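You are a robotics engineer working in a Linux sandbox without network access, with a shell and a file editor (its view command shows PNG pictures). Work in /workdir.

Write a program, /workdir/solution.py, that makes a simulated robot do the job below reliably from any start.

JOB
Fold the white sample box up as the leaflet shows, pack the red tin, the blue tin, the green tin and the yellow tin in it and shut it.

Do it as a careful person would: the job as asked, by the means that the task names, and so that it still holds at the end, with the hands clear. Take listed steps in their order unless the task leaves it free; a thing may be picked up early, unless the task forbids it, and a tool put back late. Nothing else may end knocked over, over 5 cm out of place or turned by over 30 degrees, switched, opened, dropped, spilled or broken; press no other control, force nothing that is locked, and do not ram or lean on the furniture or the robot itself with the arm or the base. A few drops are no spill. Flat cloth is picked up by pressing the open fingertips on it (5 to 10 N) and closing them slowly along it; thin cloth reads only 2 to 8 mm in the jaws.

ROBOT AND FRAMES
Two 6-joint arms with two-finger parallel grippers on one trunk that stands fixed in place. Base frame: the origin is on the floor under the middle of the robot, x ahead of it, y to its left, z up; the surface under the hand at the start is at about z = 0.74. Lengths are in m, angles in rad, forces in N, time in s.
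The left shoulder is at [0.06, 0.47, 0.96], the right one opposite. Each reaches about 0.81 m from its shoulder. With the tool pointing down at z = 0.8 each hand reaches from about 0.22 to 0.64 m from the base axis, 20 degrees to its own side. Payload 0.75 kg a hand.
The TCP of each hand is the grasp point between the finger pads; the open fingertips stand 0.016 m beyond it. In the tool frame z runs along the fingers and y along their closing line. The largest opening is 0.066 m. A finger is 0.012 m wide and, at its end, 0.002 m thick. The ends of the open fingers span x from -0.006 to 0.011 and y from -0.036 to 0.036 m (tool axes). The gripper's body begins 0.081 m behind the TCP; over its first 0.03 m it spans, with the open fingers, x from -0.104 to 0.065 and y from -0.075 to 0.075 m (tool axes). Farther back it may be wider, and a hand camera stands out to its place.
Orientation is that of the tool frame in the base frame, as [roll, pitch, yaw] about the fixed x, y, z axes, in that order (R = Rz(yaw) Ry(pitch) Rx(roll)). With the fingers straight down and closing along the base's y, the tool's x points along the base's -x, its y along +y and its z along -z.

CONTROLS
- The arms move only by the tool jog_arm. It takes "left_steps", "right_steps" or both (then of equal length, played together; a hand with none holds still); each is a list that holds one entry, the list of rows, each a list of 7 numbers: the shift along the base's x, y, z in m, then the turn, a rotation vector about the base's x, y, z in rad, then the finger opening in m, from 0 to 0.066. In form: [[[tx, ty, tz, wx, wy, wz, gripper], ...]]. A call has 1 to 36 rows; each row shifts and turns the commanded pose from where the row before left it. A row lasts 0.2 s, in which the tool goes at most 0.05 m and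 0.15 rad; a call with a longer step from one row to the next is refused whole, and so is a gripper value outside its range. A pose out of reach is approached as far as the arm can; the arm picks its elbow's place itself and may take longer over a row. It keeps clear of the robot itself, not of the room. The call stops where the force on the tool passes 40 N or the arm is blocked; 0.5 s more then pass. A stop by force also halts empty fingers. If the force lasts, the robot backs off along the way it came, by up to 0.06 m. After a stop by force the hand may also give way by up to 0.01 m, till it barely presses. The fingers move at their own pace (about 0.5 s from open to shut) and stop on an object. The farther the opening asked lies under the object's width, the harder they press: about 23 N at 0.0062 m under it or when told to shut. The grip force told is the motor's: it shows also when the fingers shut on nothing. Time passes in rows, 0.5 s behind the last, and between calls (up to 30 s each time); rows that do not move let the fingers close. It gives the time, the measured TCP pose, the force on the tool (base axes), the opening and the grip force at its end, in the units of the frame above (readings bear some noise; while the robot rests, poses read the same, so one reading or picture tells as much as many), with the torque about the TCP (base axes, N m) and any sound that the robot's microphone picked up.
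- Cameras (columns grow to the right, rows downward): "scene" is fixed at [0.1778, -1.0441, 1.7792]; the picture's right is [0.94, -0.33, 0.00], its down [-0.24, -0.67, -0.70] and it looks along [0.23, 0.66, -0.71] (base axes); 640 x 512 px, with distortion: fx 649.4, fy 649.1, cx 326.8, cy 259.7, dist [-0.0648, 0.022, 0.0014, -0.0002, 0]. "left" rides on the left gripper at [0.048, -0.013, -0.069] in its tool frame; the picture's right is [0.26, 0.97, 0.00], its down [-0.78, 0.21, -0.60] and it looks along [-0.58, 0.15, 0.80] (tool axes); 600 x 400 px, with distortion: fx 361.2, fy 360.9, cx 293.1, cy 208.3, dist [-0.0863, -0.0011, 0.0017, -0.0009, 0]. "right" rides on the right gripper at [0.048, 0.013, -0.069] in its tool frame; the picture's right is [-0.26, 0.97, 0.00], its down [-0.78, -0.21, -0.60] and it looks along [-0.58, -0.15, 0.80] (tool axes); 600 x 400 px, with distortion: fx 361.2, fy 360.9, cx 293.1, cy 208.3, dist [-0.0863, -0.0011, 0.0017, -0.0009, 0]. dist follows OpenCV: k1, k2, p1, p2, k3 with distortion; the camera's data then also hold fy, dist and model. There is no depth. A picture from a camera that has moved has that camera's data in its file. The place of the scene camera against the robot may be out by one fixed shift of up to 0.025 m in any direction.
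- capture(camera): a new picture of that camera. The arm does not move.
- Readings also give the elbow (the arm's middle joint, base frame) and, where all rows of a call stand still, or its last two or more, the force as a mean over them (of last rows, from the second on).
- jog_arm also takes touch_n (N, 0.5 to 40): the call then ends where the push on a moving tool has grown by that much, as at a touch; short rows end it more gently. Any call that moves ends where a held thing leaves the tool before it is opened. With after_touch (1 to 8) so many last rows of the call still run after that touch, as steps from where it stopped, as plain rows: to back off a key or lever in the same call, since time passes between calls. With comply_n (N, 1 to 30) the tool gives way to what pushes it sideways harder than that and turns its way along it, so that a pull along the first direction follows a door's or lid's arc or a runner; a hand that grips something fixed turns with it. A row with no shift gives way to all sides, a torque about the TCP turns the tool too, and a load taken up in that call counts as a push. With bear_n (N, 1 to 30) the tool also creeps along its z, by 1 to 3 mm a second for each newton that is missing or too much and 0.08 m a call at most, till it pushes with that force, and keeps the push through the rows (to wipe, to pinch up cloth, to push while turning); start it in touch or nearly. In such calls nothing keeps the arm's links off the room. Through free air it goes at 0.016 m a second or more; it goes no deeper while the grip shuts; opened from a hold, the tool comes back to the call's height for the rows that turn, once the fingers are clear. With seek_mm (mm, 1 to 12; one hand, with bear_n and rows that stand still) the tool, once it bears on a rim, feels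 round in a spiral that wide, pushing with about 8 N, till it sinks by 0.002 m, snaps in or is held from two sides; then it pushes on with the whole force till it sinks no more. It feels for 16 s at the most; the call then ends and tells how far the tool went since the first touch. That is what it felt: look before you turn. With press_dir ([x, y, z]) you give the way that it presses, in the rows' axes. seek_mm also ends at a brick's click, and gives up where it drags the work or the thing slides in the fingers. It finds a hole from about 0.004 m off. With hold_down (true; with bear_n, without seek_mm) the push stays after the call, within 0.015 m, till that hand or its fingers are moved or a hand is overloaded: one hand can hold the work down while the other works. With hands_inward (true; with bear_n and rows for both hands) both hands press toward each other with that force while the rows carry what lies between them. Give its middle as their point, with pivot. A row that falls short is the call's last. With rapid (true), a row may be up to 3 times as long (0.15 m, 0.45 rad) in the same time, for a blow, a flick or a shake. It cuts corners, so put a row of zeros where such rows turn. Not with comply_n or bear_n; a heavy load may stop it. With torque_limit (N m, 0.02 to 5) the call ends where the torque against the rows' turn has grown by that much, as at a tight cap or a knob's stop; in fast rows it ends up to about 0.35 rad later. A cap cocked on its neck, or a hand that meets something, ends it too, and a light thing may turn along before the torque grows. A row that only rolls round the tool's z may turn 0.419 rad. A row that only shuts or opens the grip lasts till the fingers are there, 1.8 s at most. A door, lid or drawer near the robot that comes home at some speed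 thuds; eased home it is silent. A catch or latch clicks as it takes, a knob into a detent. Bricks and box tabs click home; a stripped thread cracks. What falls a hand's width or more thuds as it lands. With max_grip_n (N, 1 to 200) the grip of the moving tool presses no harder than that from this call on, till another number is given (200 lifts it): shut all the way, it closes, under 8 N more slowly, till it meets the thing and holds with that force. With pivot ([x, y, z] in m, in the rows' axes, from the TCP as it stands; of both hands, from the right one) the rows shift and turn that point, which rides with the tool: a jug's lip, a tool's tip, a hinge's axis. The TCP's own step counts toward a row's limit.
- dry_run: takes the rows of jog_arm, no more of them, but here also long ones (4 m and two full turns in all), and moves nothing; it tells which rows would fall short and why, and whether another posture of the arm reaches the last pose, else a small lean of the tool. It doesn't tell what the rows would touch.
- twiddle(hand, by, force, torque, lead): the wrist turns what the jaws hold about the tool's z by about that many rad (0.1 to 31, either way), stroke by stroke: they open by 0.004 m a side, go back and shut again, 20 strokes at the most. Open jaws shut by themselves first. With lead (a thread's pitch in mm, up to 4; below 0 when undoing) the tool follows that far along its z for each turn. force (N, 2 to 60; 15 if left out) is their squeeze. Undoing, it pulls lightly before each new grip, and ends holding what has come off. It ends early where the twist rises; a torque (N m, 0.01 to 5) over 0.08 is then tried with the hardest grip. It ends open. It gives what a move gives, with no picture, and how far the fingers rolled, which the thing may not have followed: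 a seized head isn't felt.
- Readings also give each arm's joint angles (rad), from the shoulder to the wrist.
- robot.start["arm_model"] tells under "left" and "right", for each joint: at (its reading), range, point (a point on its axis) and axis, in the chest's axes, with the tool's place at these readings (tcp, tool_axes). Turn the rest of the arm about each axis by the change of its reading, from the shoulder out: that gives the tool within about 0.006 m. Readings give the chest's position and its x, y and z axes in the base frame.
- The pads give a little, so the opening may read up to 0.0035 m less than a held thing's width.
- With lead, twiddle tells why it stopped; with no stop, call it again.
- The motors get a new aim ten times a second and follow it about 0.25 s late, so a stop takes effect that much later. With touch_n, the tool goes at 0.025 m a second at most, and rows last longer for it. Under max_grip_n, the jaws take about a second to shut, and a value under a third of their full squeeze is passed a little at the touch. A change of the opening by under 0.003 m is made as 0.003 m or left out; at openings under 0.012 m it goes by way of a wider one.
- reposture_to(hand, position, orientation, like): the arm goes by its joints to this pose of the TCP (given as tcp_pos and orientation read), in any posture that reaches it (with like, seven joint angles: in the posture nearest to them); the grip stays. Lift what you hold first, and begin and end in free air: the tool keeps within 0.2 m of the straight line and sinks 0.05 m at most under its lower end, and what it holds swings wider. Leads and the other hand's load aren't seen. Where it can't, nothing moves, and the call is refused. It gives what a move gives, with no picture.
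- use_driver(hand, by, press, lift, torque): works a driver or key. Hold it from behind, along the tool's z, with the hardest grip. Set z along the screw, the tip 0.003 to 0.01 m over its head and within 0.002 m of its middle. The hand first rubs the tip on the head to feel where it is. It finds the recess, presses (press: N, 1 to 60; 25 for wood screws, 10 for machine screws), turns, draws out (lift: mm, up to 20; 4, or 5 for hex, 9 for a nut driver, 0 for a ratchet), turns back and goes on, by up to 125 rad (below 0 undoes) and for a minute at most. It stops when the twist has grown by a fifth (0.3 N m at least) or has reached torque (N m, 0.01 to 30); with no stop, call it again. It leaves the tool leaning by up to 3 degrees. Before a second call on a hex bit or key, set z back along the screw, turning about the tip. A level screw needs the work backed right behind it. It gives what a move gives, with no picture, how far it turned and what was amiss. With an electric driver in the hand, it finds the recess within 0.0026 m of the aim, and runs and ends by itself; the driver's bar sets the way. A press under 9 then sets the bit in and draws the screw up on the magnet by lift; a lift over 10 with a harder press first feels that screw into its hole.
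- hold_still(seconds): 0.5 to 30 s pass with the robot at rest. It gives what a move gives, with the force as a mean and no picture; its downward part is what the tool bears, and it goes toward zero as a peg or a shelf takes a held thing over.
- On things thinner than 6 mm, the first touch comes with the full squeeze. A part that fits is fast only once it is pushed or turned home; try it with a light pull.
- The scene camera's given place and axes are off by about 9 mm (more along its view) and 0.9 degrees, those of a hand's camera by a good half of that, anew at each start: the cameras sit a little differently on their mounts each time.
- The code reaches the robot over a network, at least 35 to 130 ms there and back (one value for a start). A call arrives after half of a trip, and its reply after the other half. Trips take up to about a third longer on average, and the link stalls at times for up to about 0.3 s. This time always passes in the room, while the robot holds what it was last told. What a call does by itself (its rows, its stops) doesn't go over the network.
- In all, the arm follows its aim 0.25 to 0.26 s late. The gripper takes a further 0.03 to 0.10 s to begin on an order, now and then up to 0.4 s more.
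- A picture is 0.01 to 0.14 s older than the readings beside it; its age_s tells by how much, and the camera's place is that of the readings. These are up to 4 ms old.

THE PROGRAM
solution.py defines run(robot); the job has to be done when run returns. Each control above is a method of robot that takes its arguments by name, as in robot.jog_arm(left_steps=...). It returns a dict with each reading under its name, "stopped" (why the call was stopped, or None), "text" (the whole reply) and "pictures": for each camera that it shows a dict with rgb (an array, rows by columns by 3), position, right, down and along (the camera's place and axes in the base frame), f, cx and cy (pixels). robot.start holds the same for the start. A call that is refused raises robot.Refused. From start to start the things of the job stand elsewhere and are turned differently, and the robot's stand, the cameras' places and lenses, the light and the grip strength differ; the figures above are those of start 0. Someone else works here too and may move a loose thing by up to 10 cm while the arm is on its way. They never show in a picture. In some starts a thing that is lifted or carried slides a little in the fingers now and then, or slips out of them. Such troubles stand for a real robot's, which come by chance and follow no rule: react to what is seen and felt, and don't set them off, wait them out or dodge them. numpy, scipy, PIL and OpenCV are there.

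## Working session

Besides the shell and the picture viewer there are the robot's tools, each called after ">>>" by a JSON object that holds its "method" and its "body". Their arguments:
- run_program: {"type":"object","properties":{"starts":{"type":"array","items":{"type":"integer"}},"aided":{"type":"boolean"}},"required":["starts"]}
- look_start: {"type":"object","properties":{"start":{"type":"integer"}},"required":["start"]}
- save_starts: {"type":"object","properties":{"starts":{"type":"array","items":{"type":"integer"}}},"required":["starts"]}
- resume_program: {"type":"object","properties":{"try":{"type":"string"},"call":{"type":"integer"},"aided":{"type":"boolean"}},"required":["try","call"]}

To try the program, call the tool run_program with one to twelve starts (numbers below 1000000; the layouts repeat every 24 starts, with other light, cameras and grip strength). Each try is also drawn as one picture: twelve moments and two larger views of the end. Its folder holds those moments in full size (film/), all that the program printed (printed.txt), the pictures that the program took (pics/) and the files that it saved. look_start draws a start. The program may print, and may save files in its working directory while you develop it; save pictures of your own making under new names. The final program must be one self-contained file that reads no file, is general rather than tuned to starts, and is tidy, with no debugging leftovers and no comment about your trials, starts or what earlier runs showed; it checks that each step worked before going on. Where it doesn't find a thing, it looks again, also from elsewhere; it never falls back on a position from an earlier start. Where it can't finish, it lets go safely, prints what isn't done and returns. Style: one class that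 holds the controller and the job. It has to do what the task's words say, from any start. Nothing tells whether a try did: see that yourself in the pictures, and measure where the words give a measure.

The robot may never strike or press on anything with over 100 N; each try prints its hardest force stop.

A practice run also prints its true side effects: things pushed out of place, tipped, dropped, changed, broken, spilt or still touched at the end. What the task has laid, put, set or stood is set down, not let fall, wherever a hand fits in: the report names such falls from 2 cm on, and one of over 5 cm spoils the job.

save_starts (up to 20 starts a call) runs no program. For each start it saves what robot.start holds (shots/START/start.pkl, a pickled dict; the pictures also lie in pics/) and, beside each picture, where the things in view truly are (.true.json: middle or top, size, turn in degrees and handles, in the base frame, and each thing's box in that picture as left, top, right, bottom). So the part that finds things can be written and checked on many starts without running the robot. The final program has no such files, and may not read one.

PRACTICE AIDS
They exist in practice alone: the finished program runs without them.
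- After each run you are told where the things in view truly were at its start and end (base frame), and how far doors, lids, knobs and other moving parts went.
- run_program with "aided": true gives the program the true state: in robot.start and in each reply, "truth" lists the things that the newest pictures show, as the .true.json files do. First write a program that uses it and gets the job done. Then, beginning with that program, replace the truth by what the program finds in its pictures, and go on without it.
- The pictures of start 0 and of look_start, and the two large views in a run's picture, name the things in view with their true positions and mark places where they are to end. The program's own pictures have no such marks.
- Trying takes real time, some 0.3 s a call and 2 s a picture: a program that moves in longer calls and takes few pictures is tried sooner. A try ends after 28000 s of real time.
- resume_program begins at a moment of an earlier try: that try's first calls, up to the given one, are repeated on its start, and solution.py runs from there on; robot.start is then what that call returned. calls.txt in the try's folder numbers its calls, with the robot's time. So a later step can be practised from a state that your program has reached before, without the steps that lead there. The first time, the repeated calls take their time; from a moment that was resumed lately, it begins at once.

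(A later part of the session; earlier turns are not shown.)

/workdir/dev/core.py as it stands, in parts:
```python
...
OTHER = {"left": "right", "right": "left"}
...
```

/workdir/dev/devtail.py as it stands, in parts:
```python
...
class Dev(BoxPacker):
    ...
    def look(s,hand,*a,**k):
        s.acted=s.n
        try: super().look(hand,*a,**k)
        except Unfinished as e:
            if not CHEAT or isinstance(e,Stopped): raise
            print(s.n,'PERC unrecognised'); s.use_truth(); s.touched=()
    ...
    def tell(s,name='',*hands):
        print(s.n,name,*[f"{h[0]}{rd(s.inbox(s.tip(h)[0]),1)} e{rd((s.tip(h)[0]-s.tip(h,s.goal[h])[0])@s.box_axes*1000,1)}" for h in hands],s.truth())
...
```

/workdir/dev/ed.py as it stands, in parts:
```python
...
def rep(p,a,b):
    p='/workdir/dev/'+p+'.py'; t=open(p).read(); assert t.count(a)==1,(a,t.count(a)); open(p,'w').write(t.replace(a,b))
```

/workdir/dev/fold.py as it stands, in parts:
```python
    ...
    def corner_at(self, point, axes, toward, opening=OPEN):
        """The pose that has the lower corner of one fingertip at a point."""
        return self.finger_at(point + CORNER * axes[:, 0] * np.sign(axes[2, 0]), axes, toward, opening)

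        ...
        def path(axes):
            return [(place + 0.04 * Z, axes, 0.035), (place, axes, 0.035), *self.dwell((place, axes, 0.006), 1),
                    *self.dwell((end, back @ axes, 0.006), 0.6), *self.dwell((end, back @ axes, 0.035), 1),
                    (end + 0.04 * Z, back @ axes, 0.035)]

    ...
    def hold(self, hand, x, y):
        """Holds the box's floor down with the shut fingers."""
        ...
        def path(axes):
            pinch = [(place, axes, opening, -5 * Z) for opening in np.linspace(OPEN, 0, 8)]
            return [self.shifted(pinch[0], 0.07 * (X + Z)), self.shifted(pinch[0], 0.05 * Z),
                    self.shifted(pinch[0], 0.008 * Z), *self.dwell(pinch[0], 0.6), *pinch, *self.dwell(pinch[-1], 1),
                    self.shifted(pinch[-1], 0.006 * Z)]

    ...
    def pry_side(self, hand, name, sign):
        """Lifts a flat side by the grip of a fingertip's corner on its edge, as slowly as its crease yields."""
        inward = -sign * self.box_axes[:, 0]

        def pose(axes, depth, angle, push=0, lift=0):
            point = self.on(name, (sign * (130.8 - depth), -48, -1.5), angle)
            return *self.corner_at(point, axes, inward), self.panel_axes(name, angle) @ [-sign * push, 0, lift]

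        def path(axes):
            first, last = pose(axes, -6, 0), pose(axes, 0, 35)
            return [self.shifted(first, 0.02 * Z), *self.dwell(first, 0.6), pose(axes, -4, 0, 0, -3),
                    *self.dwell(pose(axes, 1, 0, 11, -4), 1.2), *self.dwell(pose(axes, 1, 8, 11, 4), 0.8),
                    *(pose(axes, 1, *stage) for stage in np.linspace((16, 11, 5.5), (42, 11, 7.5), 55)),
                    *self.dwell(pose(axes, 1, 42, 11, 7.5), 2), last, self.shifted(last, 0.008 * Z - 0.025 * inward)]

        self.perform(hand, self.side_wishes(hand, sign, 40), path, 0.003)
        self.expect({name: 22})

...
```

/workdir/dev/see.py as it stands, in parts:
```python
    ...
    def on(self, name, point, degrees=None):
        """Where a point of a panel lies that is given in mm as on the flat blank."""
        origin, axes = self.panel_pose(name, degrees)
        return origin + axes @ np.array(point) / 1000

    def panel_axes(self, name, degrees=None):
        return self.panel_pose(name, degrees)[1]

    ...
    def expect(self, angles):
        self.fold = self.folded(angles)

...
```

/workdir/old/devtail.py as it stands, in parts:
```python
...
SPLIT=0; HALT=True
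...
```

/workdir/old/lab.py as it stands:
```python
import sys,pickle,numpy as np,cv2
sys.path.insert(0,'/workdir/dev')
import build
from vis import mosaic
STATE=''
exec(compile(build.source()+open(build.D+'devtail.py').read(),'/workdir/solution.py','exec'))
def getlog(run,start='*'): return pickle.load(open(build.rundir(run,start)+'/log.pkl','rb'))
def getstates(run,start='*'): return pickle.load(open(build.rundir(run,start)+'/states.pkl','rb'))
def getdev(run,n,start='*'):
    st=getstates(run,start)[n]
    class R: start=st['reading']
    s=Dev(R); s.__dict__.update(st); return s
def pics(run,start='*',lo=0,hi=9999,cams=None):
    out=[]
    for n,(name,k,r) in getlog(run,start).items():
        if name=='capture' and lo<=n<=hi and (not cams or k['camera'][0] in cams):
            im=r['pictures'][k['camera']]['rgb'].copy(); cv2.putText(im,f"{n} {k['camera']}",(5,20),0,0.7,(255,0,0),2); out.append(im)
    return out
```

```bash
cd /workdir && sed -n 288,320p dev/fold.py; cat dev/core.py
```

```text
                    *self.dwell(pose(axes, first, self.angle(side)), 0.8),
                    *(pose(axes, ear, 84) for ear in np.linspace(first, 148, 9)[1:]),
                    *self.dwell(pose(axes, 148, 84), 4), pose(axes, 125, 85), pose(axes, 105, 86), pose(axes, 85, 90),
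                    *self.dwell(end, 0.8), self.shifted(end, 0.03 * Z)]

        away = self.unit((self.on(name, (x * 119, y * 78, 0)) - SHOULDER[hand]) * [1, 1, 0])
        self.perform(hand, [self.tool_axes(lean * away - Z, self.box_axes[:, 0]) for lean in (0, 0.05, 0.1, 0.15)], path)
        self.expect({name: 85})

    def fold_ear(self, end, which):
        name, side = f"{end} ear {which}", "side " + which
        hand, spot = ("right", (30, 62)) if end == "front" else ("left", (30, -58))
        self.achieve(f"the {which} {end} ear is not folded in", hand, spot, (name, side),
                     lambda: self.turn_ear if self.angle(name) < 74 else None, name, side, tries=4)

    # ------------------------------------------------------------------ the double front wall

    @staticmethod
    def front_at(angles):
        return dict(zip(FRONT, angles))

    def front_rolled(self):
        return self.angle("front") > 78 and sum(self.angle(name) for name in FRONT) > 150

    def pry_front(self, hand):
        """Lifts the inner wall's edge off the table by the grip of a fingertip's corner."""
        inward = self.box_axes[:, 1]

        def pose(axes, depth, angle, push=0, lift=0):
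            angles = self.front_at((0, 0.55 * angle, 0.45 * angle))
            return (*self.corner_at(self.on("inner", (0, depth - 163, -1.5), angles), axes, inward),
                    self.panel_axes("inner", angles) @ [0, push, lift])

"""Folds the white sample box, packs the four tins in it and shuts it."""
import contextlib
import functools
import itertools
import re

import cv2
import numpy as np
from scipy.optimize import least_squares
from scipy.spatial.transform import Rotation

HANDS = ("left", "right")
OTHER = {"left": "right", "right": "left"}
SIDE = {"left": 1, "right": -1}
X, Y, Z = np.eye(3)
TABLE = 0.74
OPEN = 0.066
ROW = 0.2
HOLD = 15  # N with which a hand holds the box down
BENCH = (0.392, -0.005)  # where both hands reach every part of the box

# The arm: links, joint ranges, the hand camera's mount and the middle of the fingertips (tool axes).
SHOULDER = {hand: np.array([0.06, 0.47 * SIDE[hand], 0.96]) for hand in HANDS}
UPPER_ARM = np.array([0.05955, 0.0, 0.3])
FOREARM = 0.3
WRIST_TO_TCP = 0.19974
JOINT_LOW = np.array([-3.0, -1.7, 0.27, -2.9, 0.25, -3.0])
JOINT_HIGH = np.array([3.0, 1.21, 3.0, 2.9, 2.17, 3.0])
BENT = 0.6  # the elbow's angle from which the arm is well clear of its full stretch
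SOFTNESS = np.array([0.37, 0.31, 0.16, 0.7, 0.7, 0.5])  # degrees per N m
CAMERA_PLACE = {hand: np.array([0.0477, -0.0126 * SIDE[hand], -0.0692]) for hand in HANDS}
CAMERA_TURN = {"left": np.radians([-31.15, -23.98, 72.48]), "right": np.radians([-25.67, -33.36, 100.85])}
TIP = np.array([0.004, 0.0, 0.0151])
CORNER = 0.0047
# The hand's body as blocks (middle, half size) from the fingertips: rail, camera bar and wrist.
BODY = np.array([[[-0.002, 0, -0.105], [0.018, 0.072, 0.017]],
                 [[-0.025, 0, -0.122], [0.087, 0.024, 0.03]],
                 [[-0.004, 0, -0.185], [0.033, 0.036, 0.065]]])
# Spread of an arm's unknowns: joint zeros, its foot's shift and lean, its camera's shift and turn.
ARM_SPREAD = np.r_[[0.03] * 6, [0.005] * 3, [0.004] * 2, [0.006] * 3, [0.008] * 3]

# The blank in mm, as it lies flat: x runs to its right side, y to the lid. Each panel has a parent,
# a point on its crease, the crease's axis and the right half (or right one of a pair) of its outline.
CARD = 0.003
BLANK = (
    ("floor", None, (0, 0), (1, 0), [(91.5, -81.5), (91.5, 81.5)]),
    ("side*", "floor", (91.5, 0), (0, -1), [(91.5, -78.3), (130.8, -78.3), (130.8, 78.3), (91.5, 78.3)]),
    ("front ear*", "side*", (0, -78.3), (-1, 0),
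     [(94.7, -127.5), (118.6, -127.5), (128.9, -108.5), (128.9, -78.3), (94.7, -78.3)]),
    ("back ear*", "side*", (0, 78.3), (1, 0), [(94.5, 78.3), (128.5, 78.3), (128.5, 104), (118.4, 124), (94.5, 124)]),
    ("front", "floor", (0, -81.5), (-1, 0), [(91.5, -120.5), (91.5, -81.5)]),
    ("rim", "front", (0, -120.5), (-1, 0), [(87.3, -127.5), (87.3, -120.5)]),
    ("inner", "rim", (0, -127.5), (-1, 0), [(85, -163), (87.3, -127.5)]),
    ("back", "floor", (0, 81.5), (1, 0), [(91.5, 81.5), (91.5, 120.5)]),
    ("lid", "back", (0, 120.5), (1, 0), [(87.2, 120.5), (87.2, 271), (80, 274)]),
    ("wing*", "lid", (87.2, 0), (0, -1),
     [(87.2, 126), (94.5, 128.2), (101.5, 134), (109, 144), (117.3, 160), (117.3, 253), (87.2, 265)]),
    ("flap", "lid", (0, 274), (1, 0), [(80, 274), (71, 300.5)]),
)
TAB = [(33, -163), (34, -166), (65, -166), (66, -163)]
SLOT = [(32, -72.5), (68, -72.5), (68, -76.5), (32, -76.5)]
FRONT = ("front", "rim", "inner")
LOCKED = {"front": 89, "rim": 82, "inner": 97} | {f"{name} {which}": 90 for name in ("side", "front ear") for which in HANDS}
# Creases that are searched for together in the pictures: least and greatest angle and step in degrees.
CREASE_SEARCHES = (*({f"side {which}": (-4, 130, 2)} for which in HANDS),
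                   *({f"{end} ear {which}": (-80, 130, 2)} for end in ("front", "back") for which in HANDS),
                   {"front": (0, 96, 3), "rim": (2, 82, 20), "inner": (-10, 98, 4)},
                   {"back": (0, 93, 3), "lid": (-6, 102, 1.5)},
                   *({name: (-80, 140, 2)} for name in ("wing left", "wing right", "flap")))

# Each tin's hue, the hue's reach, its least saturation and its place in the box in mm.
TINS = {"red": (0, 16, 0.42, (-40, 31)), "blue": (222, 22, 0.5, (40, 31)),
        "green": (138, 28, 0.35, (-40, -25)), "yellow": (45, 12, 0.6, (40, -25))}
ROUND, IN_PART = 0.8, 0.45  # share of its circle that a tin fills when it shows whole, and in part
TIN_LID, TIN_GRIP, CARRY = TABLE + 0.018, TABLE + 0.0095, TABLE + 0.056


class Unfinished(Exception):
    """A step could not be done."""


class Stopped(Unfinished):
    """The robot stopped a move."""


class Hemmed(Unfinished):
    """A hand has no room for a move."""


class BoxPacker:
    """The controller and the job."""

    def __init__(self, robot):
        self.robot = robot
        self.reading = robot.start
        self.calibration = {hand: np.zeros(len(ARM_SPREAD)) for hand in HANDS}
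        self.aim = {hand: self.joints(hand) for hand in HANDS}
        self.goal = {hand: self.joints(hand) for hand in HANDS}
        self.way = {hand: np.ones(6) for hand in HANDS}
        self.remainder = {hand: np.zeros(6) for hand in HANDS}
        self.astray, self.touched = (), ()
        self.carrying, self.clicks = False, 0
        self.tins, self.bench = {}, np.array(BENCH)
        self.grip = {hand: OPEN for hand in HANDS}
        self.force = {hand: np.zeros(3) for hand in HANDS}
        self.effort = dict.fromkeys(HANDS, 1.0)
        self.leaflet_foot = 0.6
        self.build_blank()
        self.box_place = np.array([0.0, 0.0, TABLE + CARD / 2])
        self.box_axes = np.eye(3)
        self.fold = np.zeros(len(self.names))

    # ------------------------------------------------------------------ kinematics

    @staticmethod
    def turn(vector):
        """Matrix of a rotation vector."""
        x, y, z = vector
        angle = np.sqrt(x * x + y * y + z * z) + 1e-12
        cross = np.array([[0, -z, y], [z, 0, -x], [-y, x, 0]]) / angle
        return np.eye(3) + np.sin(angle) * cross + (1 - np.cos(angle)) * cross @ cross

    @staticmethod
    def turn_vector(matrix):
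        return Rotation.from_matrix(matrix).as_rotvec()

    @staticmethod
    def unit(vector):
        return np.asarray(vector, float) / (np.linalg.norm(vector, axis=-1, keepdims=True) + 1e-12)

    def pointing(self, azimuth, tilt, roll=0.0):
        """Tool axes with the fingers tilted from straight down toward an azimuth (degrees)."""
        azimuth, tilt, roll = np.radians([azimuth, tilt, roll])
        return self.turn(Z * azimuth) @ self.turn(Y * (np.pi - tilt)) @ self.turn(Z * roll)

    def tool_axes(self, along, closing):
        """Tool axes with the fingers along one way and closing as nearly as can be along another."""
        across = self.unit(np.cross(closing, along))
        return np.column_stack([across, np.cross(self.unit(along), across), self.unit(along)])

    def links(self, hand, q):
        """Elbow, wrist, TCP, tool axes and joint axes for the joint angles q."""
        frames = [np.eye(3)]
        for axis, angle in zip((Z, Y, Y, Z, Y, Z), q):
            frames.append(frames[-1] @ self.turn(axis * angle))
        elbow = SHOULDER[hand] + frames[2] @ UPPER_ARM
        wrist = elbow + frames[3][:, 2] * FOREARM
        axes = np.array([frame[:, column] for frame, column in zip(frames, (2, 1, 1, 2, 1, 2))])
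        return elbow, wrist, wrist + frames[6][:, 2] * WRIST_TO_TCP, frames[6], axes

    def solve(self, hand, tcp, axes):
        """Joint angles for a TCP pose; out of reach, the elbow's angle lies under its range."""
        wrist = tcp - WRIST_TO_TCP * axes[:, 2] - SHOULDER[hand]
        upper, crank = np.linalg.norm(UPPER_ARM), np.arctan2(UPPER_ARM[0], UPPER_ARM[2])
        cosine = (wrist @ wrist - upper ** 2 - FOREARM ** 2) / (2 * upper * FOREARM)
        bend = np.arccos(np.clip(cosine, -1, 1))
        waist = np.arctan2(wrist[1], wrist[0])
        shoulder = (np.arctan2(np.hypot(*wrist[:2]), wrist[2]) - crank
                    - np.arctan2(FOREARM * np.sin(bend), upper + FOREARM * np.cos(bend)))
        rest = (self.turn(Z * waist) @ self.turn(Y * (shoulder + bend + crank))).T @ axes
        return np.array([waist, shoulder, bend + crank - max(cosine - 1, 0), np.arctan2(rest[1, 2], rest[0, 2]),
                         np.arccos(np.clip(rest[2, 2], -1, 1)), np.arctan2(rest[2, 1], -rest[2, 0])])

    def joints(self, hand):
        """Joint angles as read; the TCP reading tells them more finely than the encoders do."""
        axes = Rotation.from_euler("xyz", self.reading[hand + "_orientation"]).as_matrix()
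        return self.solve(hand, np.array(self.reading[hand + "_tcp_pos"]), axes)

    def tip(self, hand, q=None, calibration=None):
        """True place and axes of the fingertips for read joint angles."""
        c = self.calibration[hand] if calibration is None else calibration
        _, _, tcp, axes, _ = self.links(hand, (self.joints(hand) if q is None else q) + c[:6])
        lean = self.turn([c[9], c[10], 0])
        return SHOULDER[hand] + c[6:9] + lean @ (tcp + axes @ TIP - SHOULDER[hand]), lean @ axes

    def joints_for(self, hand, place, axes):
        """The joint readings at which the fingertips truly have this pose."""
        c = self.calibration[hand]
        back = self.turn([c[9], c[10], 0]).T
        tcp = SHOULDER[hand] + back @ (place - axes @ TIP - SHOULDER[hand] - c[6:9])
        return self.solve(hand, tcp, back @ axes) - c[:6]

    def camera(self, hand, q=None, calibration=None):
        """True place and axes (right, down, along) of a hand's camera."""
        c = self.calibration[hand] if calibration is None else calibration
        place, axes = self.tip(hand, q, c)
        return (place + axes @ (CAMERA_PLACE[hand] + c[11:14] - TIP),
                axes @ self.turn(c[14:17]) @ self.turn(CAMERA_TURN[hand]))

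    @staticmethod
    def joint_room(q):
        """How far the joints are from the ends of their ranges; negative beyond them."""
        return min(np.min(q - JOINT_LOW), np.min(JOINT_HIGH - q))

    # ------------------------------------------------------------------ motion

    def call(self, name, **arguments):
        reply = getattr(self.robot, name)(**arguments)
        if "left_tcp_pos" in reply:
            self.reading = reply
        self.clicks += str(reply.get("heard")).count("click")
        return reply

    def lead(self, hand, q, way, force):
        """How far the joints' aims must lead them against weight and friction, and to bear on things."""
        elbow, wrist, tcp, axes, joint_axes = self.links(hand, q)
        shoulder = SHOULDER[hand]
        pivots = np.array([shoulder, shoulder, elbow, wrist, wrist, wrist])
        load = np.zeros(6)
        for mass, place, bearers in ((0.79, shoulder + 0.85 * (elbow - shoulder), 2),
                                     (0.73, elbow + 0.62 * (wrist - elbow), 3),
                                     (0.71, wrist + axes @ [-0.02, 0, 0.1], 6)):
            arm = place - pivots
            load[:bearers] += 9.81 * mass * (arm[:, 0] * joint_axes[:, 1] - arm[:, 1] * joint_axes[:, 0])[:bearers]
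        sag = load * [0, 0.19, 0.09, 0.7, 0.7, 0.5]
        sag -= np.cross(joint_axes, tcp + axes @ TIP - pivots) @ force * SOFTNESS
        friction = np.abs(load) * [0, 0.10, 0, 0, 0, 0] + [0.17, 0.25, 0.4, 0.15, 0.25, 0.2]
        return np.radians(way * friction - sag)

    def drive(self, tracks, rest=0, **options):
        """Plays tracks of (joint angles, opening, force), one row each, with sag and friction allowed for."""
        tracks = {hand: [(self.goal[hand], self.grip[hand], self.force[hand])] for hand in self.astray} | tracks
        count = max(len(track) for track in tracks.values()) + rest
        aims = [{} for _ in range(count)]
        for hand, track in tracks.items():
            extreme = self.goal[hand]
            for aim, (q, grip, force) in zip(aims, track + track[-1:] * count):
                change = (q - extreme) * self.way[hand]
                self.way[hand] = np.where(change < -0.0012, -self.way[hand], self.way[hand])
                extreme = np.where((change > 0) | (change < -0.0012), q, extreme)
                lead = self.lead(hand, q, self.way[hand], self.effort[hand] * force)
                aim[hand] = np.clip(q + lead, JOINT_LOW - 0.05, JOINT_HIGH + 0.005), grip
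            self.goal[hand], self.grip[hand], self.force[hand] = track[-1]
        self.play(aims, options)

    def play(self, aims, options):
        """Sends the arms through their aims; goes on after a stop that only says that card left the fingers."""
        self.astray = ()
        while aims:
            rows, sent, sources = {hand: [] for hand in aims[0]}, dict(self.aim), []
            for number, aim in enumerate(aims):
                for step in self.steps_to(aim, sent)[:36 - len(sources)]:
                    for hand, q in step.items():
                        rows[hand].append(self.rounded(hand, self.row(hand, sent[hand], q)) + [float(aim[hand][1])])
                    sent.update(step)
                    sources.append(number)
            reply = self.call("jog_arm", **{hand + "_steps": [rows[hand]] for hand in rows}, **options)
            stop = reply["stopped"] or next((key for key in reply if "out of reach" in key), None)
            if not stop:
                self.aim = sent
                whole = all(np.allclose(sent[hand], q) for hand, (q, _) in aims[sources[-1]].items())
                aims = aims[sources[-1] + whole:]
                continue
            before = dict(self.aim)
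            for hand in HANDS:
                self.take_over(hand)
            row = re.search(r"in row (\d+)", reply["text"])
            if self.carrying or "held thing" not in stop or not row:
                self.astray = HANDS
                for hand in rows:
                    spared = f"({OTHER[hand]} hand)" in stop
                    self.effort[hand] *= 1 if spared else 0.85
                    if spared and self.force[hand][2] == -HOLD:
                        self.force[hand] = -HOLD * Z
                    else:
                        self.goal[hand], self.force[hand] = self.joints(hand), 0 * Z
                raise Stopped(stop)
            aims = [{hand: (before[hand], self.grip[hand]) for hand in HANDS} | aim
                    for aim in aims[sources[int(row.group(1)) - 1]:]]

    def take_over(self, hand):
        """Sets the arm's aim so that it stays where it stands, and the aim is known."""
        q = np.clip(self.joints(hand), JOINT_LOW, JOINT_HIGH)
        self.aim[hand] = q + self.lead(hand, q, 0, 0 * Z)
        _, _, tcp, axes, _ = self.links(hand, self.aim[hand])
        try:
            self.call("reposture_to", hand=hand, position=tcp.tolist(), like=self.reading[hand + "_joint angles"],
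                      orientation=Rotation.from_matrix(axes).as_euler("xyz").tolist())
        except self.robot.Refused:
            self.aim[hand] = q

    def steps_to(self, aim, start):
        """The way to an aim in as few equal steps as the rows' limits allow."""
        for parts in itertools.count(1):
            steps = [{hand: start[hand] + (q - start[hand]) * k / parts for hand, (q, _) in aim.items()}
                     for k in range(parts + 1)]
            rows = [self.row(hand, a[hand], b[hand]) for a, b in zip(steps, steps[1:]) for hand in aim]
            if np.all(np.linalg.norm(np.reshape(rows, (-1, 2, 3)), axis=2) < [0.049, 0.148]):
                return steps[1:]

    def row(self, hand, start, end):
        (here, here_axes), (there, there_axes) = (self.links(hand, q)[2:4] for q in (start, end))
        return np.r_[there - here, self.turn_vector(there_axes @ here_axes.T)]

    def rounded(self, hand, row):
        """A row as finely as the robot takes it; what is rounded off is added to the next one."""
        exact = row + self.remainder[hand]
        self.remainder[hand] = exact - exact.round(4)
        return exact.round(4).tolist()

    def line(self, hand, poses, step):
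        """Track along straight lines through poses of (place, axes[, opening[, force]])."""
        last, track = (*self.tip(hand, self.goal[hand]), self.grip[hand], self.force[hand]), []
        for pose in poses:
            pose = tuple(pose) + last[len(pose):]
            shift, twist, push = pose[0] - last[0], self.turn_vector(pose[1] @ last[1].T), pose[3] - last[3]
            count = int(np.max(np.linalg.norm([shift, twist, push], axis=1) / [step, min(20 * step, 0.13), 6])) + 1
            for share in np.arange(1, count + 1) / count:
                q = self.joints_for(hand, last[0] + share * shift, self.turn(share * twist) @ last[1])
                track.append((q, pose[2], last[3] + share * push))
            last = pose
        return track

    def move(self, hand, *poses, step=0.006, **options):
        """Moves the fingertips in straight lines; step is the way per row."""
        self.drive({hand: self.line(hand, poses, step)}, **options)

    def press(self, hand, force):
        """Changes the force with which a hand bears on what it touches."""
        self.move(hand, (*self.tip(hand, self.goal[hand]), self.grip[hand], force))

    def swing(self, hand, stations, grip):
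        """Track through joint-angle stations in free air, slowing toward the end."""
        q, track = self.goal[hand], []
        for station in stations:
            way = np.linalg.norm(self.tip(hand, station)[0] - self.tip(hand, q)[0])
            count = int(max(way / 0.035, np.abs(station - q).max() / 0.125)) + 1
            track += [(q + (station - q) * k / count, grip, 0 * Z) for k in range(1, count + 1)]
            q = station
        before = track[-2][0] if len(track) > 1 else self.goal[hand]
        return track[:-1] + [(before + (q - before) * share, grip, 0 * Z) for share in (0.6, 0.9, 1.0)]
```

>>> {"method": "resume_program", "body": {"try": "058_start52", "call": 119, "aided": true}}

```text
start 52: the program ran to its end; ended at 496 s after 58 calls; force stops 0; side effects: shirt was pushed out of place; picture: runs/061_start52/film.png
truly, at the start (base frame, m): white sample box middle [0.351, 0.042, 0.741], turned -1.0 degrees; red tin middle [0.317, -0.244, 0.754], turned -99.0 degrees; white sample box inside top [0.351, 0.044, 0.743], turned -1.0 degrees; blue tin middle [0.395, -0.24, 0.754], turned -90.0 degrees; green tin middle [0.473, -0.236, 0.754], turned -81.0 degrees; yellow tin middle [0.551, -0.231, 0.754], turned -72.0 degrees; green cloth middle [0.46, -0.414, 0.758], its own corners [[0.438, -0.306, 0.741], [0.443, -0.423, 0.745], [0.451, -0.579, 0.741], [0.55, -0.345, 0.741]], 38% lying open; tin carrier middle [0.434, -0.238, 0.743], turned -87.0 degrees; white sample box left side middle [0.24, 0.044, 0.741], turned to 0.0 degrees (shut 90.0, open 0.0); white sample box inner wall middle [0.348, -0.104, 0.741], turned to -0.0 degrees (shut 90.0, open 0.0); white sample box left front ear middle [0.238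, -0.058, 0.741], turned to 0.0 degrees (shut 90.0, open 0.0); white sample box front wall middle [0.349, -0.059, 0.741], turned to -0.0 degrees (shut 90.0, open 0.0); white sample box left back ear middle [0.242, 0.145, 0.741], turned to 0.0 degrees (shut 90.0, open 0.0); white sample box wall top middle [0.348, -0.082, 0.741], turned to -0.0 degrees (shut 90.0, open 0.0); white sample box back wall middle [0.353, 0.144, 0.741], turned to -0.0 degrees (shut 90.0, open 0.0); white sample box right front ear middle [0.46, -0.062, 0.741], turned to -0.0 degrees (shut 90.0, open 0.0)
truly, at the end (base frame, m): white sample box middle [0.583, 0.054, 0.742], turned 29.0 degrees; red tin middle [0.317, -0.244, 0.754], turned -99.0 degrees; white sample box inside top [0.582, 0.056, 0.743], turned 29.0 degrees; blue tin middle [0.395, -0.24, 0.754], turned -90.0 degrees; green tin middle [0.473, -0.236, 0.754], turned -81.0 degrees; yellow tin middle [0.551, -0.231, 0.754], turned -72.0 degrees; white sample box left front ear middle [0.535, -0.089, 0.742], turned to 0.9 degrees (shut 90.0, open 0.0); white sample box left side middle [0.485, 0.001, 0.742], turned to 0.0 degrees (shut 90.0, open 0.0); white sample box front wall middle [0.632, -0.034, 0.742], turned to 0.1 degrees (shut 90.0, open 0.0); white sample box wall top middle [0.642, -0.054, 0.742], turned to -0.0 degrees (shut 90.0, open 0.0); white sample box inner wall middle [0.653, -0.074, 0.742], turned to 0.0 degrees (shut 90.0, open 0.0); white sample box left back ear middle [0.438, 0.09, 0.742], turned to 0.4 degrees (shut 90.0, open 0.0); white sample box back wall middle [0.534, 0.143, 0.742], turned to -0.0 degrees (shut 90.0, open 0.0); tin carrier middle [0.434, -0.238, 0.743], turned -87.0 degrees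; white sample box left lid wing middle [0.398, 0.181, 0.742], turned to 0.0 degrees (shut 90.0, open 0.0); white sample box right front ear middle [0.726, 0.016, 0.753], turned to 1.3 degrees (shut 90.0, open 0.0)
truly, parts that move: white sample box left side turns from 90 (shut) to 0 (open) degrees: 0 at the start, -0.1 to 0.1 on the way, 0 at the end; white sample box inner wall turns from 90 (shut) to 0 (open) degrees: -0 at the start, -0 to -0 on the way, 0 at the end; white sample box left front ear turns from 90 (shut) to 0 (open) degrees: 0 at the start, 0 to 1.4 on the way, 0.9 at the end; white sample box front wall turns from 90 (shut) to 0 (open) degrees: -0 at the start, -0 to 0.1 on the way, 0.1 at the end; white sample box left back ear turns from 90 (shut) to 0 (open) degrees: 0 at the start, 0 to 0.5 on the way, 0.4 at the end; white sample box wall top turns from 90 (shut) to 0 (open) degrees: -0 at the start, -0 to -0 on the way, -0 at the end; white sample box back wall turns from 90 (shut) to 0 (open) degrees: -0 at the start, -0 to 0.1 on the way, -0 at the end; white sample box right front ear turns from 90 (shut) to 0 (open) degrees: -0 at the start, -0 to 1.3 on the way, 1.3 at the end
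6 40 0 11 4 [-130.1, -49.1, -0.2] slip at 1 [] -0.1
6 40 1 11 4 [-130.9, -47.1, 0.4] slip at 1 [] -0.1
0 40 0 11 4 [-130.5, -49.1, 1.4] slip at 1 [] 0.0
-6 40 0 11 4 [-132.6, -45.9, 6.6] slip at 1 [] 0.0
15 40 0 11 4 [-130.7, -50.5, 1.4] slip at 1 [] -0.0
30 35 0 no room -0.001
6 20 0 11 4 [-119.8, -56.7, 4.1] slip at 1 [] -0.0
6 50 0 11 4 [-120.5, -57.9, 3.0] slip at 1 [] -0.0
6 40 0 7 4 [-130.4, -51.0, -0.2] slip at 1 [] -0.0
6 40 0 14 4 [-130.5, -51.0, 3.4] slip at 1 [] 0.0
6 40 0 11 9 [-130.0, -51.0, -0.6] slip at 1 [] -0.0
0 20 0 11 4 [-130.3, -54.5, 1.8] slip at 1 [] 0.1
15 40 1 11 4 [-130.3, -50.0, 1.2] slip at 1 [] 0.0
0 40 1 no room -0.005
6 40 0 11 4 [-129.7, -52.3, 1.8] slip at 1 [] 0.0
 0@0 1@32 2@34 3@93 4@117
177  box [583, 54, 742] y29 t0 feR=1 sR?=35
== end @177 t=496
```

```bash
cd /workdir && cat dev/lg.py && python3 dev/lg.py 61_52 0 14 2>&1 | cut -c1-220 | head -40; cat dev/devtail.py
```

```text
from lab import *
run,st=sys.argv[1].split('_'); L=getlog(int(run),st); lo,hi=map(int,sys.argv[2:4]); keep=sys.argv[4].split(',')
for n,(name,k,r) in L.items():
    if lo<=n<=hi and name=='jog_arm':
        tr={t['name'].replace('white sample box ',''):t for t in r.get('truth',[])}; b=tr.get('white sample box')
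        print(n,*[f"{h[0]}{len(k[h+'_steps'][0])} {rd(np.array(r[h+'_tcp_pos'])*1000)} g{r[h+'_grip_width']*1000:.0f} F{rd(r[h+'_wrist_force'])}" for h in HANDS if h+'_steps' in k and h[0] in sys.argv[5]],
          b and f"box{rd(np.array(b['centre'][:2])*1000)} y{b['yaw']:.0f}",*[f"{SHORT.get(TN[q],TN[q])}={t['now']:.0f}" for q,t in tr.items() if q in TN and SHORT.get(TN[q],TN[q]) in keep],r['stopped'] or '')
Traceback (most recent call last):
  File "/workdir/dev/lg.py", line 2, in <module>
    run,st=sys.argv[1].split('_'); L=getlog(int(run),st); lo,hi=map(int,sys.argv[2:4]); keep=sys.argv[4].split(',')
                                                                                             ~~~~~~~~^^^
IndexError: list index out of range


import sys, pickle, copy, time, traceback, base64, zlib
np.set_printoptions(suppress=True, linewidth=200, precision=4)
def rd(v,n=0): 
    a=np.round(np.asarray(v,float),n); return (a.astype(int) if n==0 else a).tolist()
T0=time.time(); MAXSTOP=4; LIMIT=4200; SPLIT=0; HALT=False; CHEAT=False; VIEWS=1
NOSTATE=('robot','log','states','names','parents','creases','outlines','carries','edge_point','edge_out','edge_panel','edge_crease','card_point','card_panel','notes')
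TN={'left side':'side left','right side':'side right','left front ear':'front ear left','right front ear':'front ear right','left back ear':'back ear left','right back ear':'back ear right','front wall':'front','wall top':'rim','inner wall':'inner','back wall':'back','lid':'lid','left lid wing':'wing left','right lid wing':'wing right','tuck flap':'flap','lid flap':'flap'}
SHORT={'side left':'sL','side right':'sR','front ear left':'feL','front ear right':'feR','back ear left':'beL','back ear right':'beR','wing left':'wL','wing right':'wR'}
class Dev(BoxPacker):
    def __init__(s,robot):
        s.log={}; s.states={}; s.n=0; s.notes=[]; s.tr={}
        if STATE:
            st=pickle.loads(zlib.decompress(base64.b64decode(STATE)))
            class R: start=st['reading']
            super().__init__(R); s.robot=robot; s.__dict__.update(st)
            if 'left_tcp_pos' in robot.start:
                d=max(np.abs(np.array(robot.start[h+'_tcp_pos'])-s.reading[h+'_tcp_pos']).max() for h in HANDS)
                if d>0.0005: print('resume differs',d)
                s.reading=robot.start
        else: super().__init__(robot)
        s.log[s.n]=('start',{},dict(robot.start,pictures={})); s.eat(robot.start)
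    def eat(s,r):
        for t in r.get('truth',[]): s.tr[t['name'].replace('white sample box ','')]=dict(t,n=s.n)
    def keep(s):
        st={k:v for k,v in s.__dict__.items() if k not in NOSTATE}
        st['reading']={k:v for k,v in s.reading.items() if k not in('pictures','arm_model','text')}
        s.states[s.n]=copy.deepcopy(st)
    def mark(s,name):
        s.keep(); print(f'== {name} @{s.n} t={s.reading["time_s"]:.0f}')
    def note(s,*a): s.notes.append(f'{s.n}: '+' '.join(map(str,a)))
    def call(s,name,**k):
        if time.time()-T0>LIMIT: raise SystemError('real time')
        r=super().call(name,**k); s.n+=1; s.log[s.n]=(name,k,dict(r,pictures={c:dict(p,rgb=None) for c,p in r.get('pictures',{}).items()})); s.eat(r); s.keep()
        if name!='capture': s.note(*[f"{h[0]}{rd(s.inbox(s.tip(h)[0]))} e{rd((s.tip(h)[0]-s.tip(h,s.goal[h])[0])@s.box_axes*1000)} g{r[h+'_grip_width']*1000:.0f} F{np.linalg.norm(r[h+'_wrist_force']):.0f}" for h in HANDS if h+'_steps' in k],s.truth(),'<'+[f.name for f in traceback.extract_stack() if f.name not in('call','drive','move','press','play','work','perform')][-1])
        for key in r:
            if 'reach' in key: s.note(key[:23],r[key]); s.reaches=getattr(s,'reaches',0)+1; s.reaches<3 and print(s.n,key[:23],r[key])
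        if r['stopped']:
            (s.note if 'held thing' in r['stopped'] and not s.carrying else print)(s.n,'STOP',r['stopped'][11:60])
            s.stops=getattr(s,'stops',0)+('held thing' not in r['stopped'])
            if s.stops>MAXSTOP: raise SystemError('stops')
            if HALT and 'held thing' not in r['stopped']: raise SystemError('stop')
        for key in r:
            if 'sound' in key or 'heard' in key: print(s.n,key,r[key])
        return r
    def off(s):
        t=copy.copy(s); t.use_truth(); dp=(s.box_place-t.box_place)[:2]*1000; dy=np.degrees(s.box_yaw()-t.box_yaw())
        e={k:(s.angle(k),t.angle(k)) for k in s.names[1:]}; e['inner']=tuple(np.add(e['inner'],e.pop('rim'))+e['front']); e['lid']=tuple(np.add(e['lid'],e['back']))
        return f"d{rd(dp)} {dy:.1f} "+' '.join(f"{'*'*(k in s.touched)}{SHORT.get(k,k)}={a:.0f}/{b:.0f}" for k,(a,b) in e.items() if abs(a-b)>3), np.abs(dp).max()>6 or abs(dy)>2 or any(abs(a-b)>12 for a,b in e.values())
    def refit(s,views,touched,far,trust=5):
        sh,ag=r=super().refit(views,touched,far,trust); s.note('refit',len(views),'far'*far,[t for t in touched if t not in s.touched] or '',f"{ag.sum():.0f}/{sh.sum()}",s.off()[0] if s.tr else ''); return r
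    def recognise(s,views):
        r=super().recognise(views)
        if r and s.tr and s.off()[1]:
            print(s.n,'PERC',s.off()[0])
            if CHEAT: s.use_truth()
        if not s.tr: s.note('seen',r,rd(s.box_place*1000),rd(np.degrees(s.box_yaw())),' '.join(f"{SHORT.get(k,k)}={s.angle(k):.0f}" for k in s.names if abs(s.angle(k))>2.5))
        return r
    def look(s,hand,*a,**k):
        s.acted=s.n
        try: super().look(hand,*a,**k)
        except Unfinished as e:
            if not CHEAT or isinstance(e,Stopped): raise
            print(s.n,'PERC unrecognised'); s.use_truth(); s.touched=()
    def snap(s,hand):
        v=super().snap(hand); s.note('snap',hand,'touched',s.touched); return v
    def work(s,hand,poses,*a,**k):
        if not SPLIT:
            for i in range(10,len(poses)-1):
                if poses[i] is poses[i-10] and poses[i+1] is not poses[i]: super().work(hand,poses[:i-3],*a,**k); return super().work(hand,poses[i:],*a,**k)
            return super().work(hand,poses,*a,**k)
        for i in range(0,len(poses),SPLIT): r=super().work(hand,poses[i:i+SPLIT],*a,**k)
        return r
    def choose(s,hand,wishes,path,moving=None,*a,**k):
        try: return super().choose(hand,wishes,path,moving,*a,**k)
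        except Unfinished:
            o=OTHER[hand]
            for A in(wishes[0],wishes[0]*[-1,-1,1]):
                T=[]
                for p in path(A):
                    grip=p[2]; q=s.joints_for(hand,*p[:2]); T.append([*np.degrees(np.minimum(q-JOINT_LOW,JOINT_HIGH-q)),1000*s.room_gap(s.hand_points(p[:2],grip)[1]),1000*s.hand_distance(s.card_points(moving),p[:2],grip)[1],1000*s.arm_gap({hand:q,o:s.joints(o)},{hand:grip,o:s.grip[o]})])
                print('  why (joints, room, card, arm):',rd(np.min(T,0)),'at',rd(np.argmin(T,0)))
            raise
    def find_cloth(s,views):
        c,a=super().find_cloth(views); s.note('cloth',len(c),(a<0.004).sum(),rd(a.min()*1000) if len(a) else '',rd(c[a.argmin()]*1000) if len(a) else ''); return c,a
    def sight_tins(s,v):
        r=super().sight_tins(v); s.note('tins',[(c,rd((s.tins[c]-s.tr[c+' tin']['centre'][:2])*1000)) for c in r if r[c][0]>ROUND and c+' tin' in s.tr]); return r
    def let_go(s):
        print(s.n,'LETGO',sys.exc_info()[1],[f.name for f in traceback.extract_tb(sys.exc_info()[2])][2:-1]); super().let_go()
    def scene(s): s.call('capture',camera='scene')
    def inbox(s,p): return (p-s.box_place)@s.box_axes*1000+[0,0,1.5]
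    def truth(s):
        b=s.tr.get('white sample box')
        if not b: return ''
        return f"box {rd(np.array(b['centre'])*1000)} y{b['yaw']:.0f} t{b['tilt']:.0f} "+' '.join(f"{SHORT.get(TN.get(k,k),TN.get(k,k))}{'' if t['n']==s.n else '?'}={t['now']:.0f}" for k,t in s.tr.items() if 'now' in t and abs(t['now'])>=1)
    def tell(s,name='',*hands):
        print(s.n,name,*[f"{h[0]}{rd(s.inbox(s.tip(h)[0]),1)} e{rd((s.tip(h)[0]-s.tip(h,s.goal[h])[0])@s.box_axes*1000,1)}" for h in hands],s.truth())
    def use_truth(s):
        for k,t in s.tr.items():
            if k in TN and t['n']>=getattr(s,'acted',0): s.expect({TN[k]:t['now']})
        p,y=s.true_pose(); d,dy,c=getattr(s,'gauge',(np.array([.0028,-.0023,0]),-0.006,np.array([.433,.072,0])))
        s.box_place=c+s.turn(Z*dy)@(p-c)+d; s.box_place[2]=TABLE+CARD/2; s.box_axes=s.turn(Z*(y+dy))
    def true_pose(s):
        b=s.tr['white sample box']; P=[(np.zeros(3),b['centre'])]+[(s.creases[s.names.index(TN[k])][0],t['pivot']) for k,t in s.tr.items() if k in('left side','right side','front wall','back wall') and t['n']==b['n']]
        a,w=np.array(P).transpose(1,0,2); a0,w0=a-a.mean(0),w-w.mean(0); y0=np.radians(b['yaw'])
        y=np.arctan2((a0[:,0]*w0[:,1]-a0[:,1]*w0[:,0]).sum()+0.003*np.sin(y0),(a0*w0)[:,:2].sum()+0.003*np.cos(y0))
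        return w.mean(0)-s.turn(Z*y)@a.mean(0),y
    def fit_arms(s,*a):
        r=super().fit_arms(*a); s.note('fit',rd(np.array(r)*100)); return r
    def calibrate(s,views):
        r=super().calibrate(views); s.note('calib',r,len(views))
        if s.tr: p,y=s.true_pose(); s.gauge=(s.box_place-p,s.box_yaw()-y,p); s.note('gauge',s.gauge)
        for h in HANDS: s.note(h,rd(np.degrees(s.calibration[h][:6]),1),rd(s.calibration[h][6:]*1000,1))
        return r
    def save(s):
        pickle.dump(s.log,open('log.pkl','wb')); pickle.dump(s.states,open('states.pkl','wb')); open('notes.txt','w').write('\n'.join(s.notes)+'\n')
def job(s,first=0,last=99):
    for i,step in enumerate(s.steps()):
        if first<=i<=last:
            s.keep(); name=getattr(step,'__name__',None) or step.func.__name__+str(step.args); s.note('STEP',i,name,round(time.time()-T0),round(time.process_time())); s.marks=getattr(s,'marks','')+f' {i}@{s.n}'
            s.do(step)
        if i>=last: break
def run(robot):
    s=Dev(robot)
    try: exp(s)
    except Exception: print('\n'.join(l for l in traceback.format_exc().split('\n') if not l.startswith('    ')).replace('\n  File "solution.py", line','')[-300:])
    finally: print(getattr(s,'marks','')); s.tell(); s.mark('end'); s.save()
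```

```bash
cd /workdir && head -24 runs/061_start52/notes.txt | cut -c1-220; echo; cat runs/060_start52/printed.txt | head -30; grep -n "def exp" -A8 runs/060_start52/solution.py | cut -c1-220
```

```text
120: r[-49, -384, 278] e[1, 1, -2] g66 F13 box [395, 4, 741] y-2 t0 sR=36 <travel
121: l[2, -31, 71] e[-1, -1, -1] g0 F9 box [394, 5, 742] y-2 t0 sR=36 <lift_off
122: l[-111, -8, 66] e[1, -3, 4] g0 F6 box [394, 5, 742] y-2 t0 sR=36 <travel
123: l[-114, -8, 6] e[-2, -3, 4] g0 F14 box [394, 5, 742] y-2 t0 sR=36 <exp
124: l[-112, -8, 6] e[0, -3, 4] g0 F25 box [394, 5, 742] y-2 t0 sR=36 <exp
125: r[-107, -46, 31] e[-3, -2, 0] g66 F5 box [394, 5, 742] y-2 t0 sR=36 <travel
126: l[-120, -17, 6] e[-9, -9, 4] g0 F26 r[-93, -46, 6] e[4, -2, 0] g66 F19 box [396, 8, 742] y0 t0 sR=36 <exp
127: l[-124, -17, 6] e[-10, -9, 4] g0 F24 r[-90, -49, 7] e[7, -3, 1] g66 F15 box [401, 15, 742] y3 t0 sR=36 <exp
128: l[-116, -14, 6] e[-2, -6, 4] g0 F23 r[-98, -48, 24] e[1, -3, -2] g66 F16 box [401, 15, 742] y3 t0 sR=36 <exp
129: r[-103, -45, 32] e[2, -1, 1] g66 F5 box [401, 15, 742] y3 t0 sR=36 <travel
130: l[-129, -16, 3] e[-10, -7, 1] g0 F19 r[-79, -52, 7] e[19, -7, 1] g66 F11 box [415, 21, 742] y8 t0 feL=1 sR?=36 <exp
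131: l[-145, -8, 3] e[-11, -6, 1] g0 F18 r[-77, -54, 14] e[20, -7, 8] g66 F13 box [427, 20, 742] y10 t0 feL=1 sR?=36 <exp
132: l[-145, -8, 3] e[-10, -6, 1] g0 F22 r[-97, -49, 24] e[1, -1, -3] g66 F16 box [427, 20, 742] y10 t0 feL=1 sR?=36 <exp
133: r[-104, -46, 27] e[0, -2, -1] g66 F6 box [427, 20, 742] y10 t0 feL=1 sR?=36 <travel
134: l[-156, 1, 3] e[-11, -6, 1] g0 F21 r[-80, -54, 5] e[16, -9, 2] g66 F11 box [441, 22, 741] y13 t0 feL=1 sR?=36 <exp
135: l[-171, 10, 3] e[-11, -5, 1] g0 F18 r[-77, -54, 14] e[20, -8, 11] g66 F14 box [444, 22, 742] y14 t0 feL=1 sR?=36 <exp
136: l[-170, 10, 3] e[-11, -5, 1] g0 F19 r[-99, -46, 20] e[-1, 0, -3] g66 F16 box [444, 22, 742] y14 t0 feL=1 sR?=36 <exp
137: r[-107, -47, 22] e[-3, -2, -2] g66 F14 box [444, 22, 742] y14 t0 feL=1 sR?=36 <travel
138: l[-173, 12, 3] e[-11, -5, 1] g0 F20 r[-80, -50, 7] e[16, -6, 8] g66 F15 box [461, 25, 742] y17 t0 feL=1 sR=36 <exp
139: l[-190, 22, 3] e[-11, -5, 1] g0 F21 r[-77, -54, 11] e[19, -8, 11] g66 F15 box [468, 25, 742] y18 t0 feL=1 sR=36 <exp
140: l[-189, 23, 3] e[-11, -4, 1] g0 F22 r[-98, -49, 17] e[0, -3, -3] g66 F18 box [468, 25, 742] y18 t0 feL=1 sR=36 <exp
141: r[-108, -43, 37] e[-2, 2, 0] g66 F5 box [468, 25, 742] y18 t0 feL=1 sR=36 <travel
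142: l[-196, 29, 3] e[-12, -4, 1] g0 F20 r[-87, -55, 13] e[12, -10, 2] g66 F14 box [479, 27, 742] y20 t0 feL=1 sR=35 <exp
143: l[-205, 39, 3] e[-12, -4, 1] g0 F21 r[-83, -56, 23] e[16, -10, 12] g66 F14 box [479, 27, 742] y20 t0 feL=1 sR=35 <exp

6 40 0 no free way for the right hand
0 40 0 no free way for the right hand
-6 40 0 no room -0.004
15 40 0 a place is out of the right hand's reach
30 35 0 no room -0.01
6 20 0 no room -0.016
6 50 0 no room -0.022
6 40 0 no free way for the right hand
6 40 0 no free way for the right hand
6 40 0 no free way for the right hand
0 20 0 no room -0.014
6 40 0 no free way for the right hand
 0@0 1@32 2@34 3@93 4@117
128  box [395, 4, 742] y-1 t0 sR=36
== end @128 t=344
570:    def expect(self, angles):
571-        self.fold = self.folded(angles)
572-
573-    def box_yaw(self):
574-        return np.arctan2(self.box_axes[1, 0], self.box_axes[0, 0])
575-
576-    # ------------------------------------------------------------------ pictures
577-
578-    @staticmethod
--
2005:def exp(s):
2006-    global CHEAT,MAXSTOP; CHEAT=True; MAXSTOP=8
2007-    hand,name,sign='right','side left',-1
2008-    s.expect({name:0}); s.hold('left',-112,-22); s.look(hand,(name,))
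2009-    for lean,tilt,flip,N,down in [(6,40,0,11,4),(0,40,0,11,4),(-6,40,0,11,4),(15,40,0,11,4),(30,35,0,11,4),(6,20,0,11,4),(6,50,0,11,4),(6,40,0,7,4),(6,40,0,14,4),(6,40,0,11,9),(0,20,0,11,4),(6,40,0,11,4)]:
2010-        s.acted=0; s.use_truth(); inward=-sign*s.box_axes[:,0]
2011-        axes=s.turn(s.box_axes[:,1]*np.radians(lean*sign))@s.around(90,tilt,(0,0))[0]
2012-        if not flip: axes=axes*[-1,-1,1]
2013-        def pose(depth,push=0,lift=0): return *s.corner_at(s.on(name,(sign*(130.8-depth),-48,-1.5),0),axes,inward),s.box_axes@[-sign*push,0,lift]
```

```bash
cd /workdir && cat dev/ed.py && cat dev/build.py && cat dev/f.sh && python3 - <<'E'
import sys; sys.path.insert(0,'dev')
from ed import *
rep('fold','''        inward = -sign * self.box_axes[:, 0]

        def pose(axes, depth, angle, push=0, lift=0):
            point = self.on(name, (sign * (130.8 - depth), -48, -1.5), angle)
            return *self.corner_at(point, axes, inward), self.panel_axes(name, angle) @ [-sign * push, 0, lift]
''','''        inward = -sign * self.box_axes[:, 0]
        self.effort[hand] = min(self.effort[hand], 1.4)
        self.effort[OTHER[hand]] = firm = max(self.effort[hand], 1)

        def pose(axes, depth, angle, push=0, lift=0):
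            point = self.on(name, (sign * (130.8 - depth), -48, -1.5), angle)
            return *self.corner_at(point, axes, inward), self.panel_axes(name, angle) @ [-sign * push, 0, lift / firm]
''')
E
cat > dev/xb.py <<'E'
def exp(s):
    global CHEAT,MAXSTOP,SPLIT; MAXSTOP=8
    hand,name,sign='right','side left',-1
    s.expect({name:0}); s.hold('left',0,-35); s.look(hand,(name,))
    s.effort[hand]=1.3; SPLIT=6
    s.pry_side(hand,name,sign); s.tell()
E
python3 dev/build.py xb 58 52 119; grep -n "^11[0-9]:\|^12[0-9]:" runs/058_start52/notes.txt | cut -c1-170
```

```text
def sub(p,a,b,new):
    p='/workdir/dev/'+p+'.py'; t=open(p).read(); i=t.index(a); j=t.index(b,i) if b else len(t); open(p,'w').write(t[:i]+new+t[j:])
def rep(p,a,b):
    p='/workdir/dev/'+p+'.py'; t=open(p).read(); assert t.count(a)==1,(a,t.count(a)); open(p,'w').write(t.replace(a,b))
import sys,glob,pickle,base64,zlib,os
D=os.path.dirname(os.path.abspath(__file__))+'/'
PARTS=['core.py','plan.py','see.py','job.py','fold.py','pack.py']
def source(): return ''.join(open(D+p).read() for p in PARTS)
def rundir(run,start='*'): return sorted(glob.glob(f'/workdir/runs/{int(run):03d}_start{start}'))[0]
if __name__=='__main__':
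    state=''
    if len(sys.argv)>2:
        st=pickle.load(open(rundir(sys.argv[2],sys.argv[3])+'/states.pkl','rb'))[int(sys.argv[4])]
        state=base64.b64encode(zlib.compress(pickle.dumps(st))).decode()
    src=source()+open(D+'devtail.py').read()+open(D+sys.argv[1]+'.py').read()+f'STATE={state!r}\n'
    compile(src,'solution.py','exec'); open('/workdir/solution.py','w').write(src)
#!/bin/bash
python3 /workdir/dev/fake.py "$@" 2>&1 | grep -e why -e Unf -e '!!' -e Error -e ==
136:110: r[104, -43, 27] e[0, 1, 1] g66 F5 box [397, 4, 741] y-1 t0 sR=6 <travel
137:111: l[7, -34, 5] e[6, -3, 3] g0 F22 r[91, -45, 22] e[-26, -1, -14] g66 F32 box [395, 4, 741] y-2 t0 sR=31 <pry_side
138:112: l[7, -34, 5] e[6, -3, 3] g0 F22 r[76, -40, 29] e[-41, 4, -8] g66 F24 box [395, 4, 741] y-2 t0 sR=61 <pry_side
139:113: l[6, -34, 5] e[6, -3, 3] g0 F18 r[118, -44, 38] e[1, 0, 2] g66 F26 box [395, 4, 741] y-2 t0 sR=36 <pry_side
140:114: r[65, -120, 172] e[-1, 1, 0] g66 F7 box [395, 4, 741] y-2 t0 sR=36 <travel
141:115: snap right touched ('side right',)
142:116: r[11, -112, 176] e[0, 1, -2] g66 F23 box [395, 4, 741] y-2 t0 sR=36 <travel
143:117: snap right touched ('side right',)
144:117: refit 2   368/456 d[-1, -1] 0.3 *sR=20/36 front=5/0
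145:117: refit 2   455/458 d[-1, -2] 0.4 *sR=39/36 front=4/0
146:117: refit 2   455/458 d[-1, -2] 0.4 *sR=39/36 front=4/0
147:117: STEP 4 lift_side('left',) 321 29
148:118: r[-66, -121, 170] e[0, 0, -2] g66 F20 box [395, 4, 741] y-2 t0 sR=36 <travel
149:119: snap right touched ()
150:119: refit 1   254/270 d[-1, -1] 0.1 sR=39/36 sL=-4/0
151:120: r[-103, -46, 28] e[1, -1, 1] g66 F6 box [395, 4, 741] y-2 t0 sR=36 <travel
152:121: l[7, -34, 5] e[4, -3, 3] g0 F22 r[-95, -48, 16] e[22, -3, -21] g66 F20 box [395, 4, 741] y-1 t0 sL=14 sR=36 <pry_side
153:122: l[5, -34, 5] e[2, -3, 3] g0 F25 r[-69, -53, 32] e[48, -8, -6] g66 F9 box [394, 3, 741] y-1 t0 sR=36 <pry_side
154:123: l[5, -35, 5] e[2, -3, 3] g0 F22 r[-118, -45, 35] e[0, 0, -3] g66 F16 box [393, 3, 741] y-1 t0 sR=36 <pry_side
155:124: r[-65, -121, 173] e[1, -1, 1] g66 F18 box [393, 3, 741] y-1 t0 sR=36 <travel
156:125: snap right touched ('side left',)
157:126: r[-122, -111, 177] e[-1, 1, -1] g66 F17 box [394, 3, 741] y-1 t0 sR=36 <travel
158:127: snap right touched ('side left',)
159:127: refit 2   449/574 d[-2, 0] -0.1 sR=39/36 *sL=23/0
160:127: refit 2   534/572 d[-1, 0] 0.1 *sL=-4/0 beL=4/0
161:127: refit 2   534/572 d[-1, 0] 0.1 *sL=-4/0 beL=4/0
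162:128: r[-104, -45, 29] e[0, 0, 3] g66 F10 box [394, 3, 741] y-1 t0 sR=36 <travel
163:129: l[6, -35, 5] e[2, -4, 3] g0 F21 r[-95, -48, 16] e[22, -4, -21] g66 F19 box [394, 3, 741] y-1 t0 sL=14 sR=36 <pry_side
```

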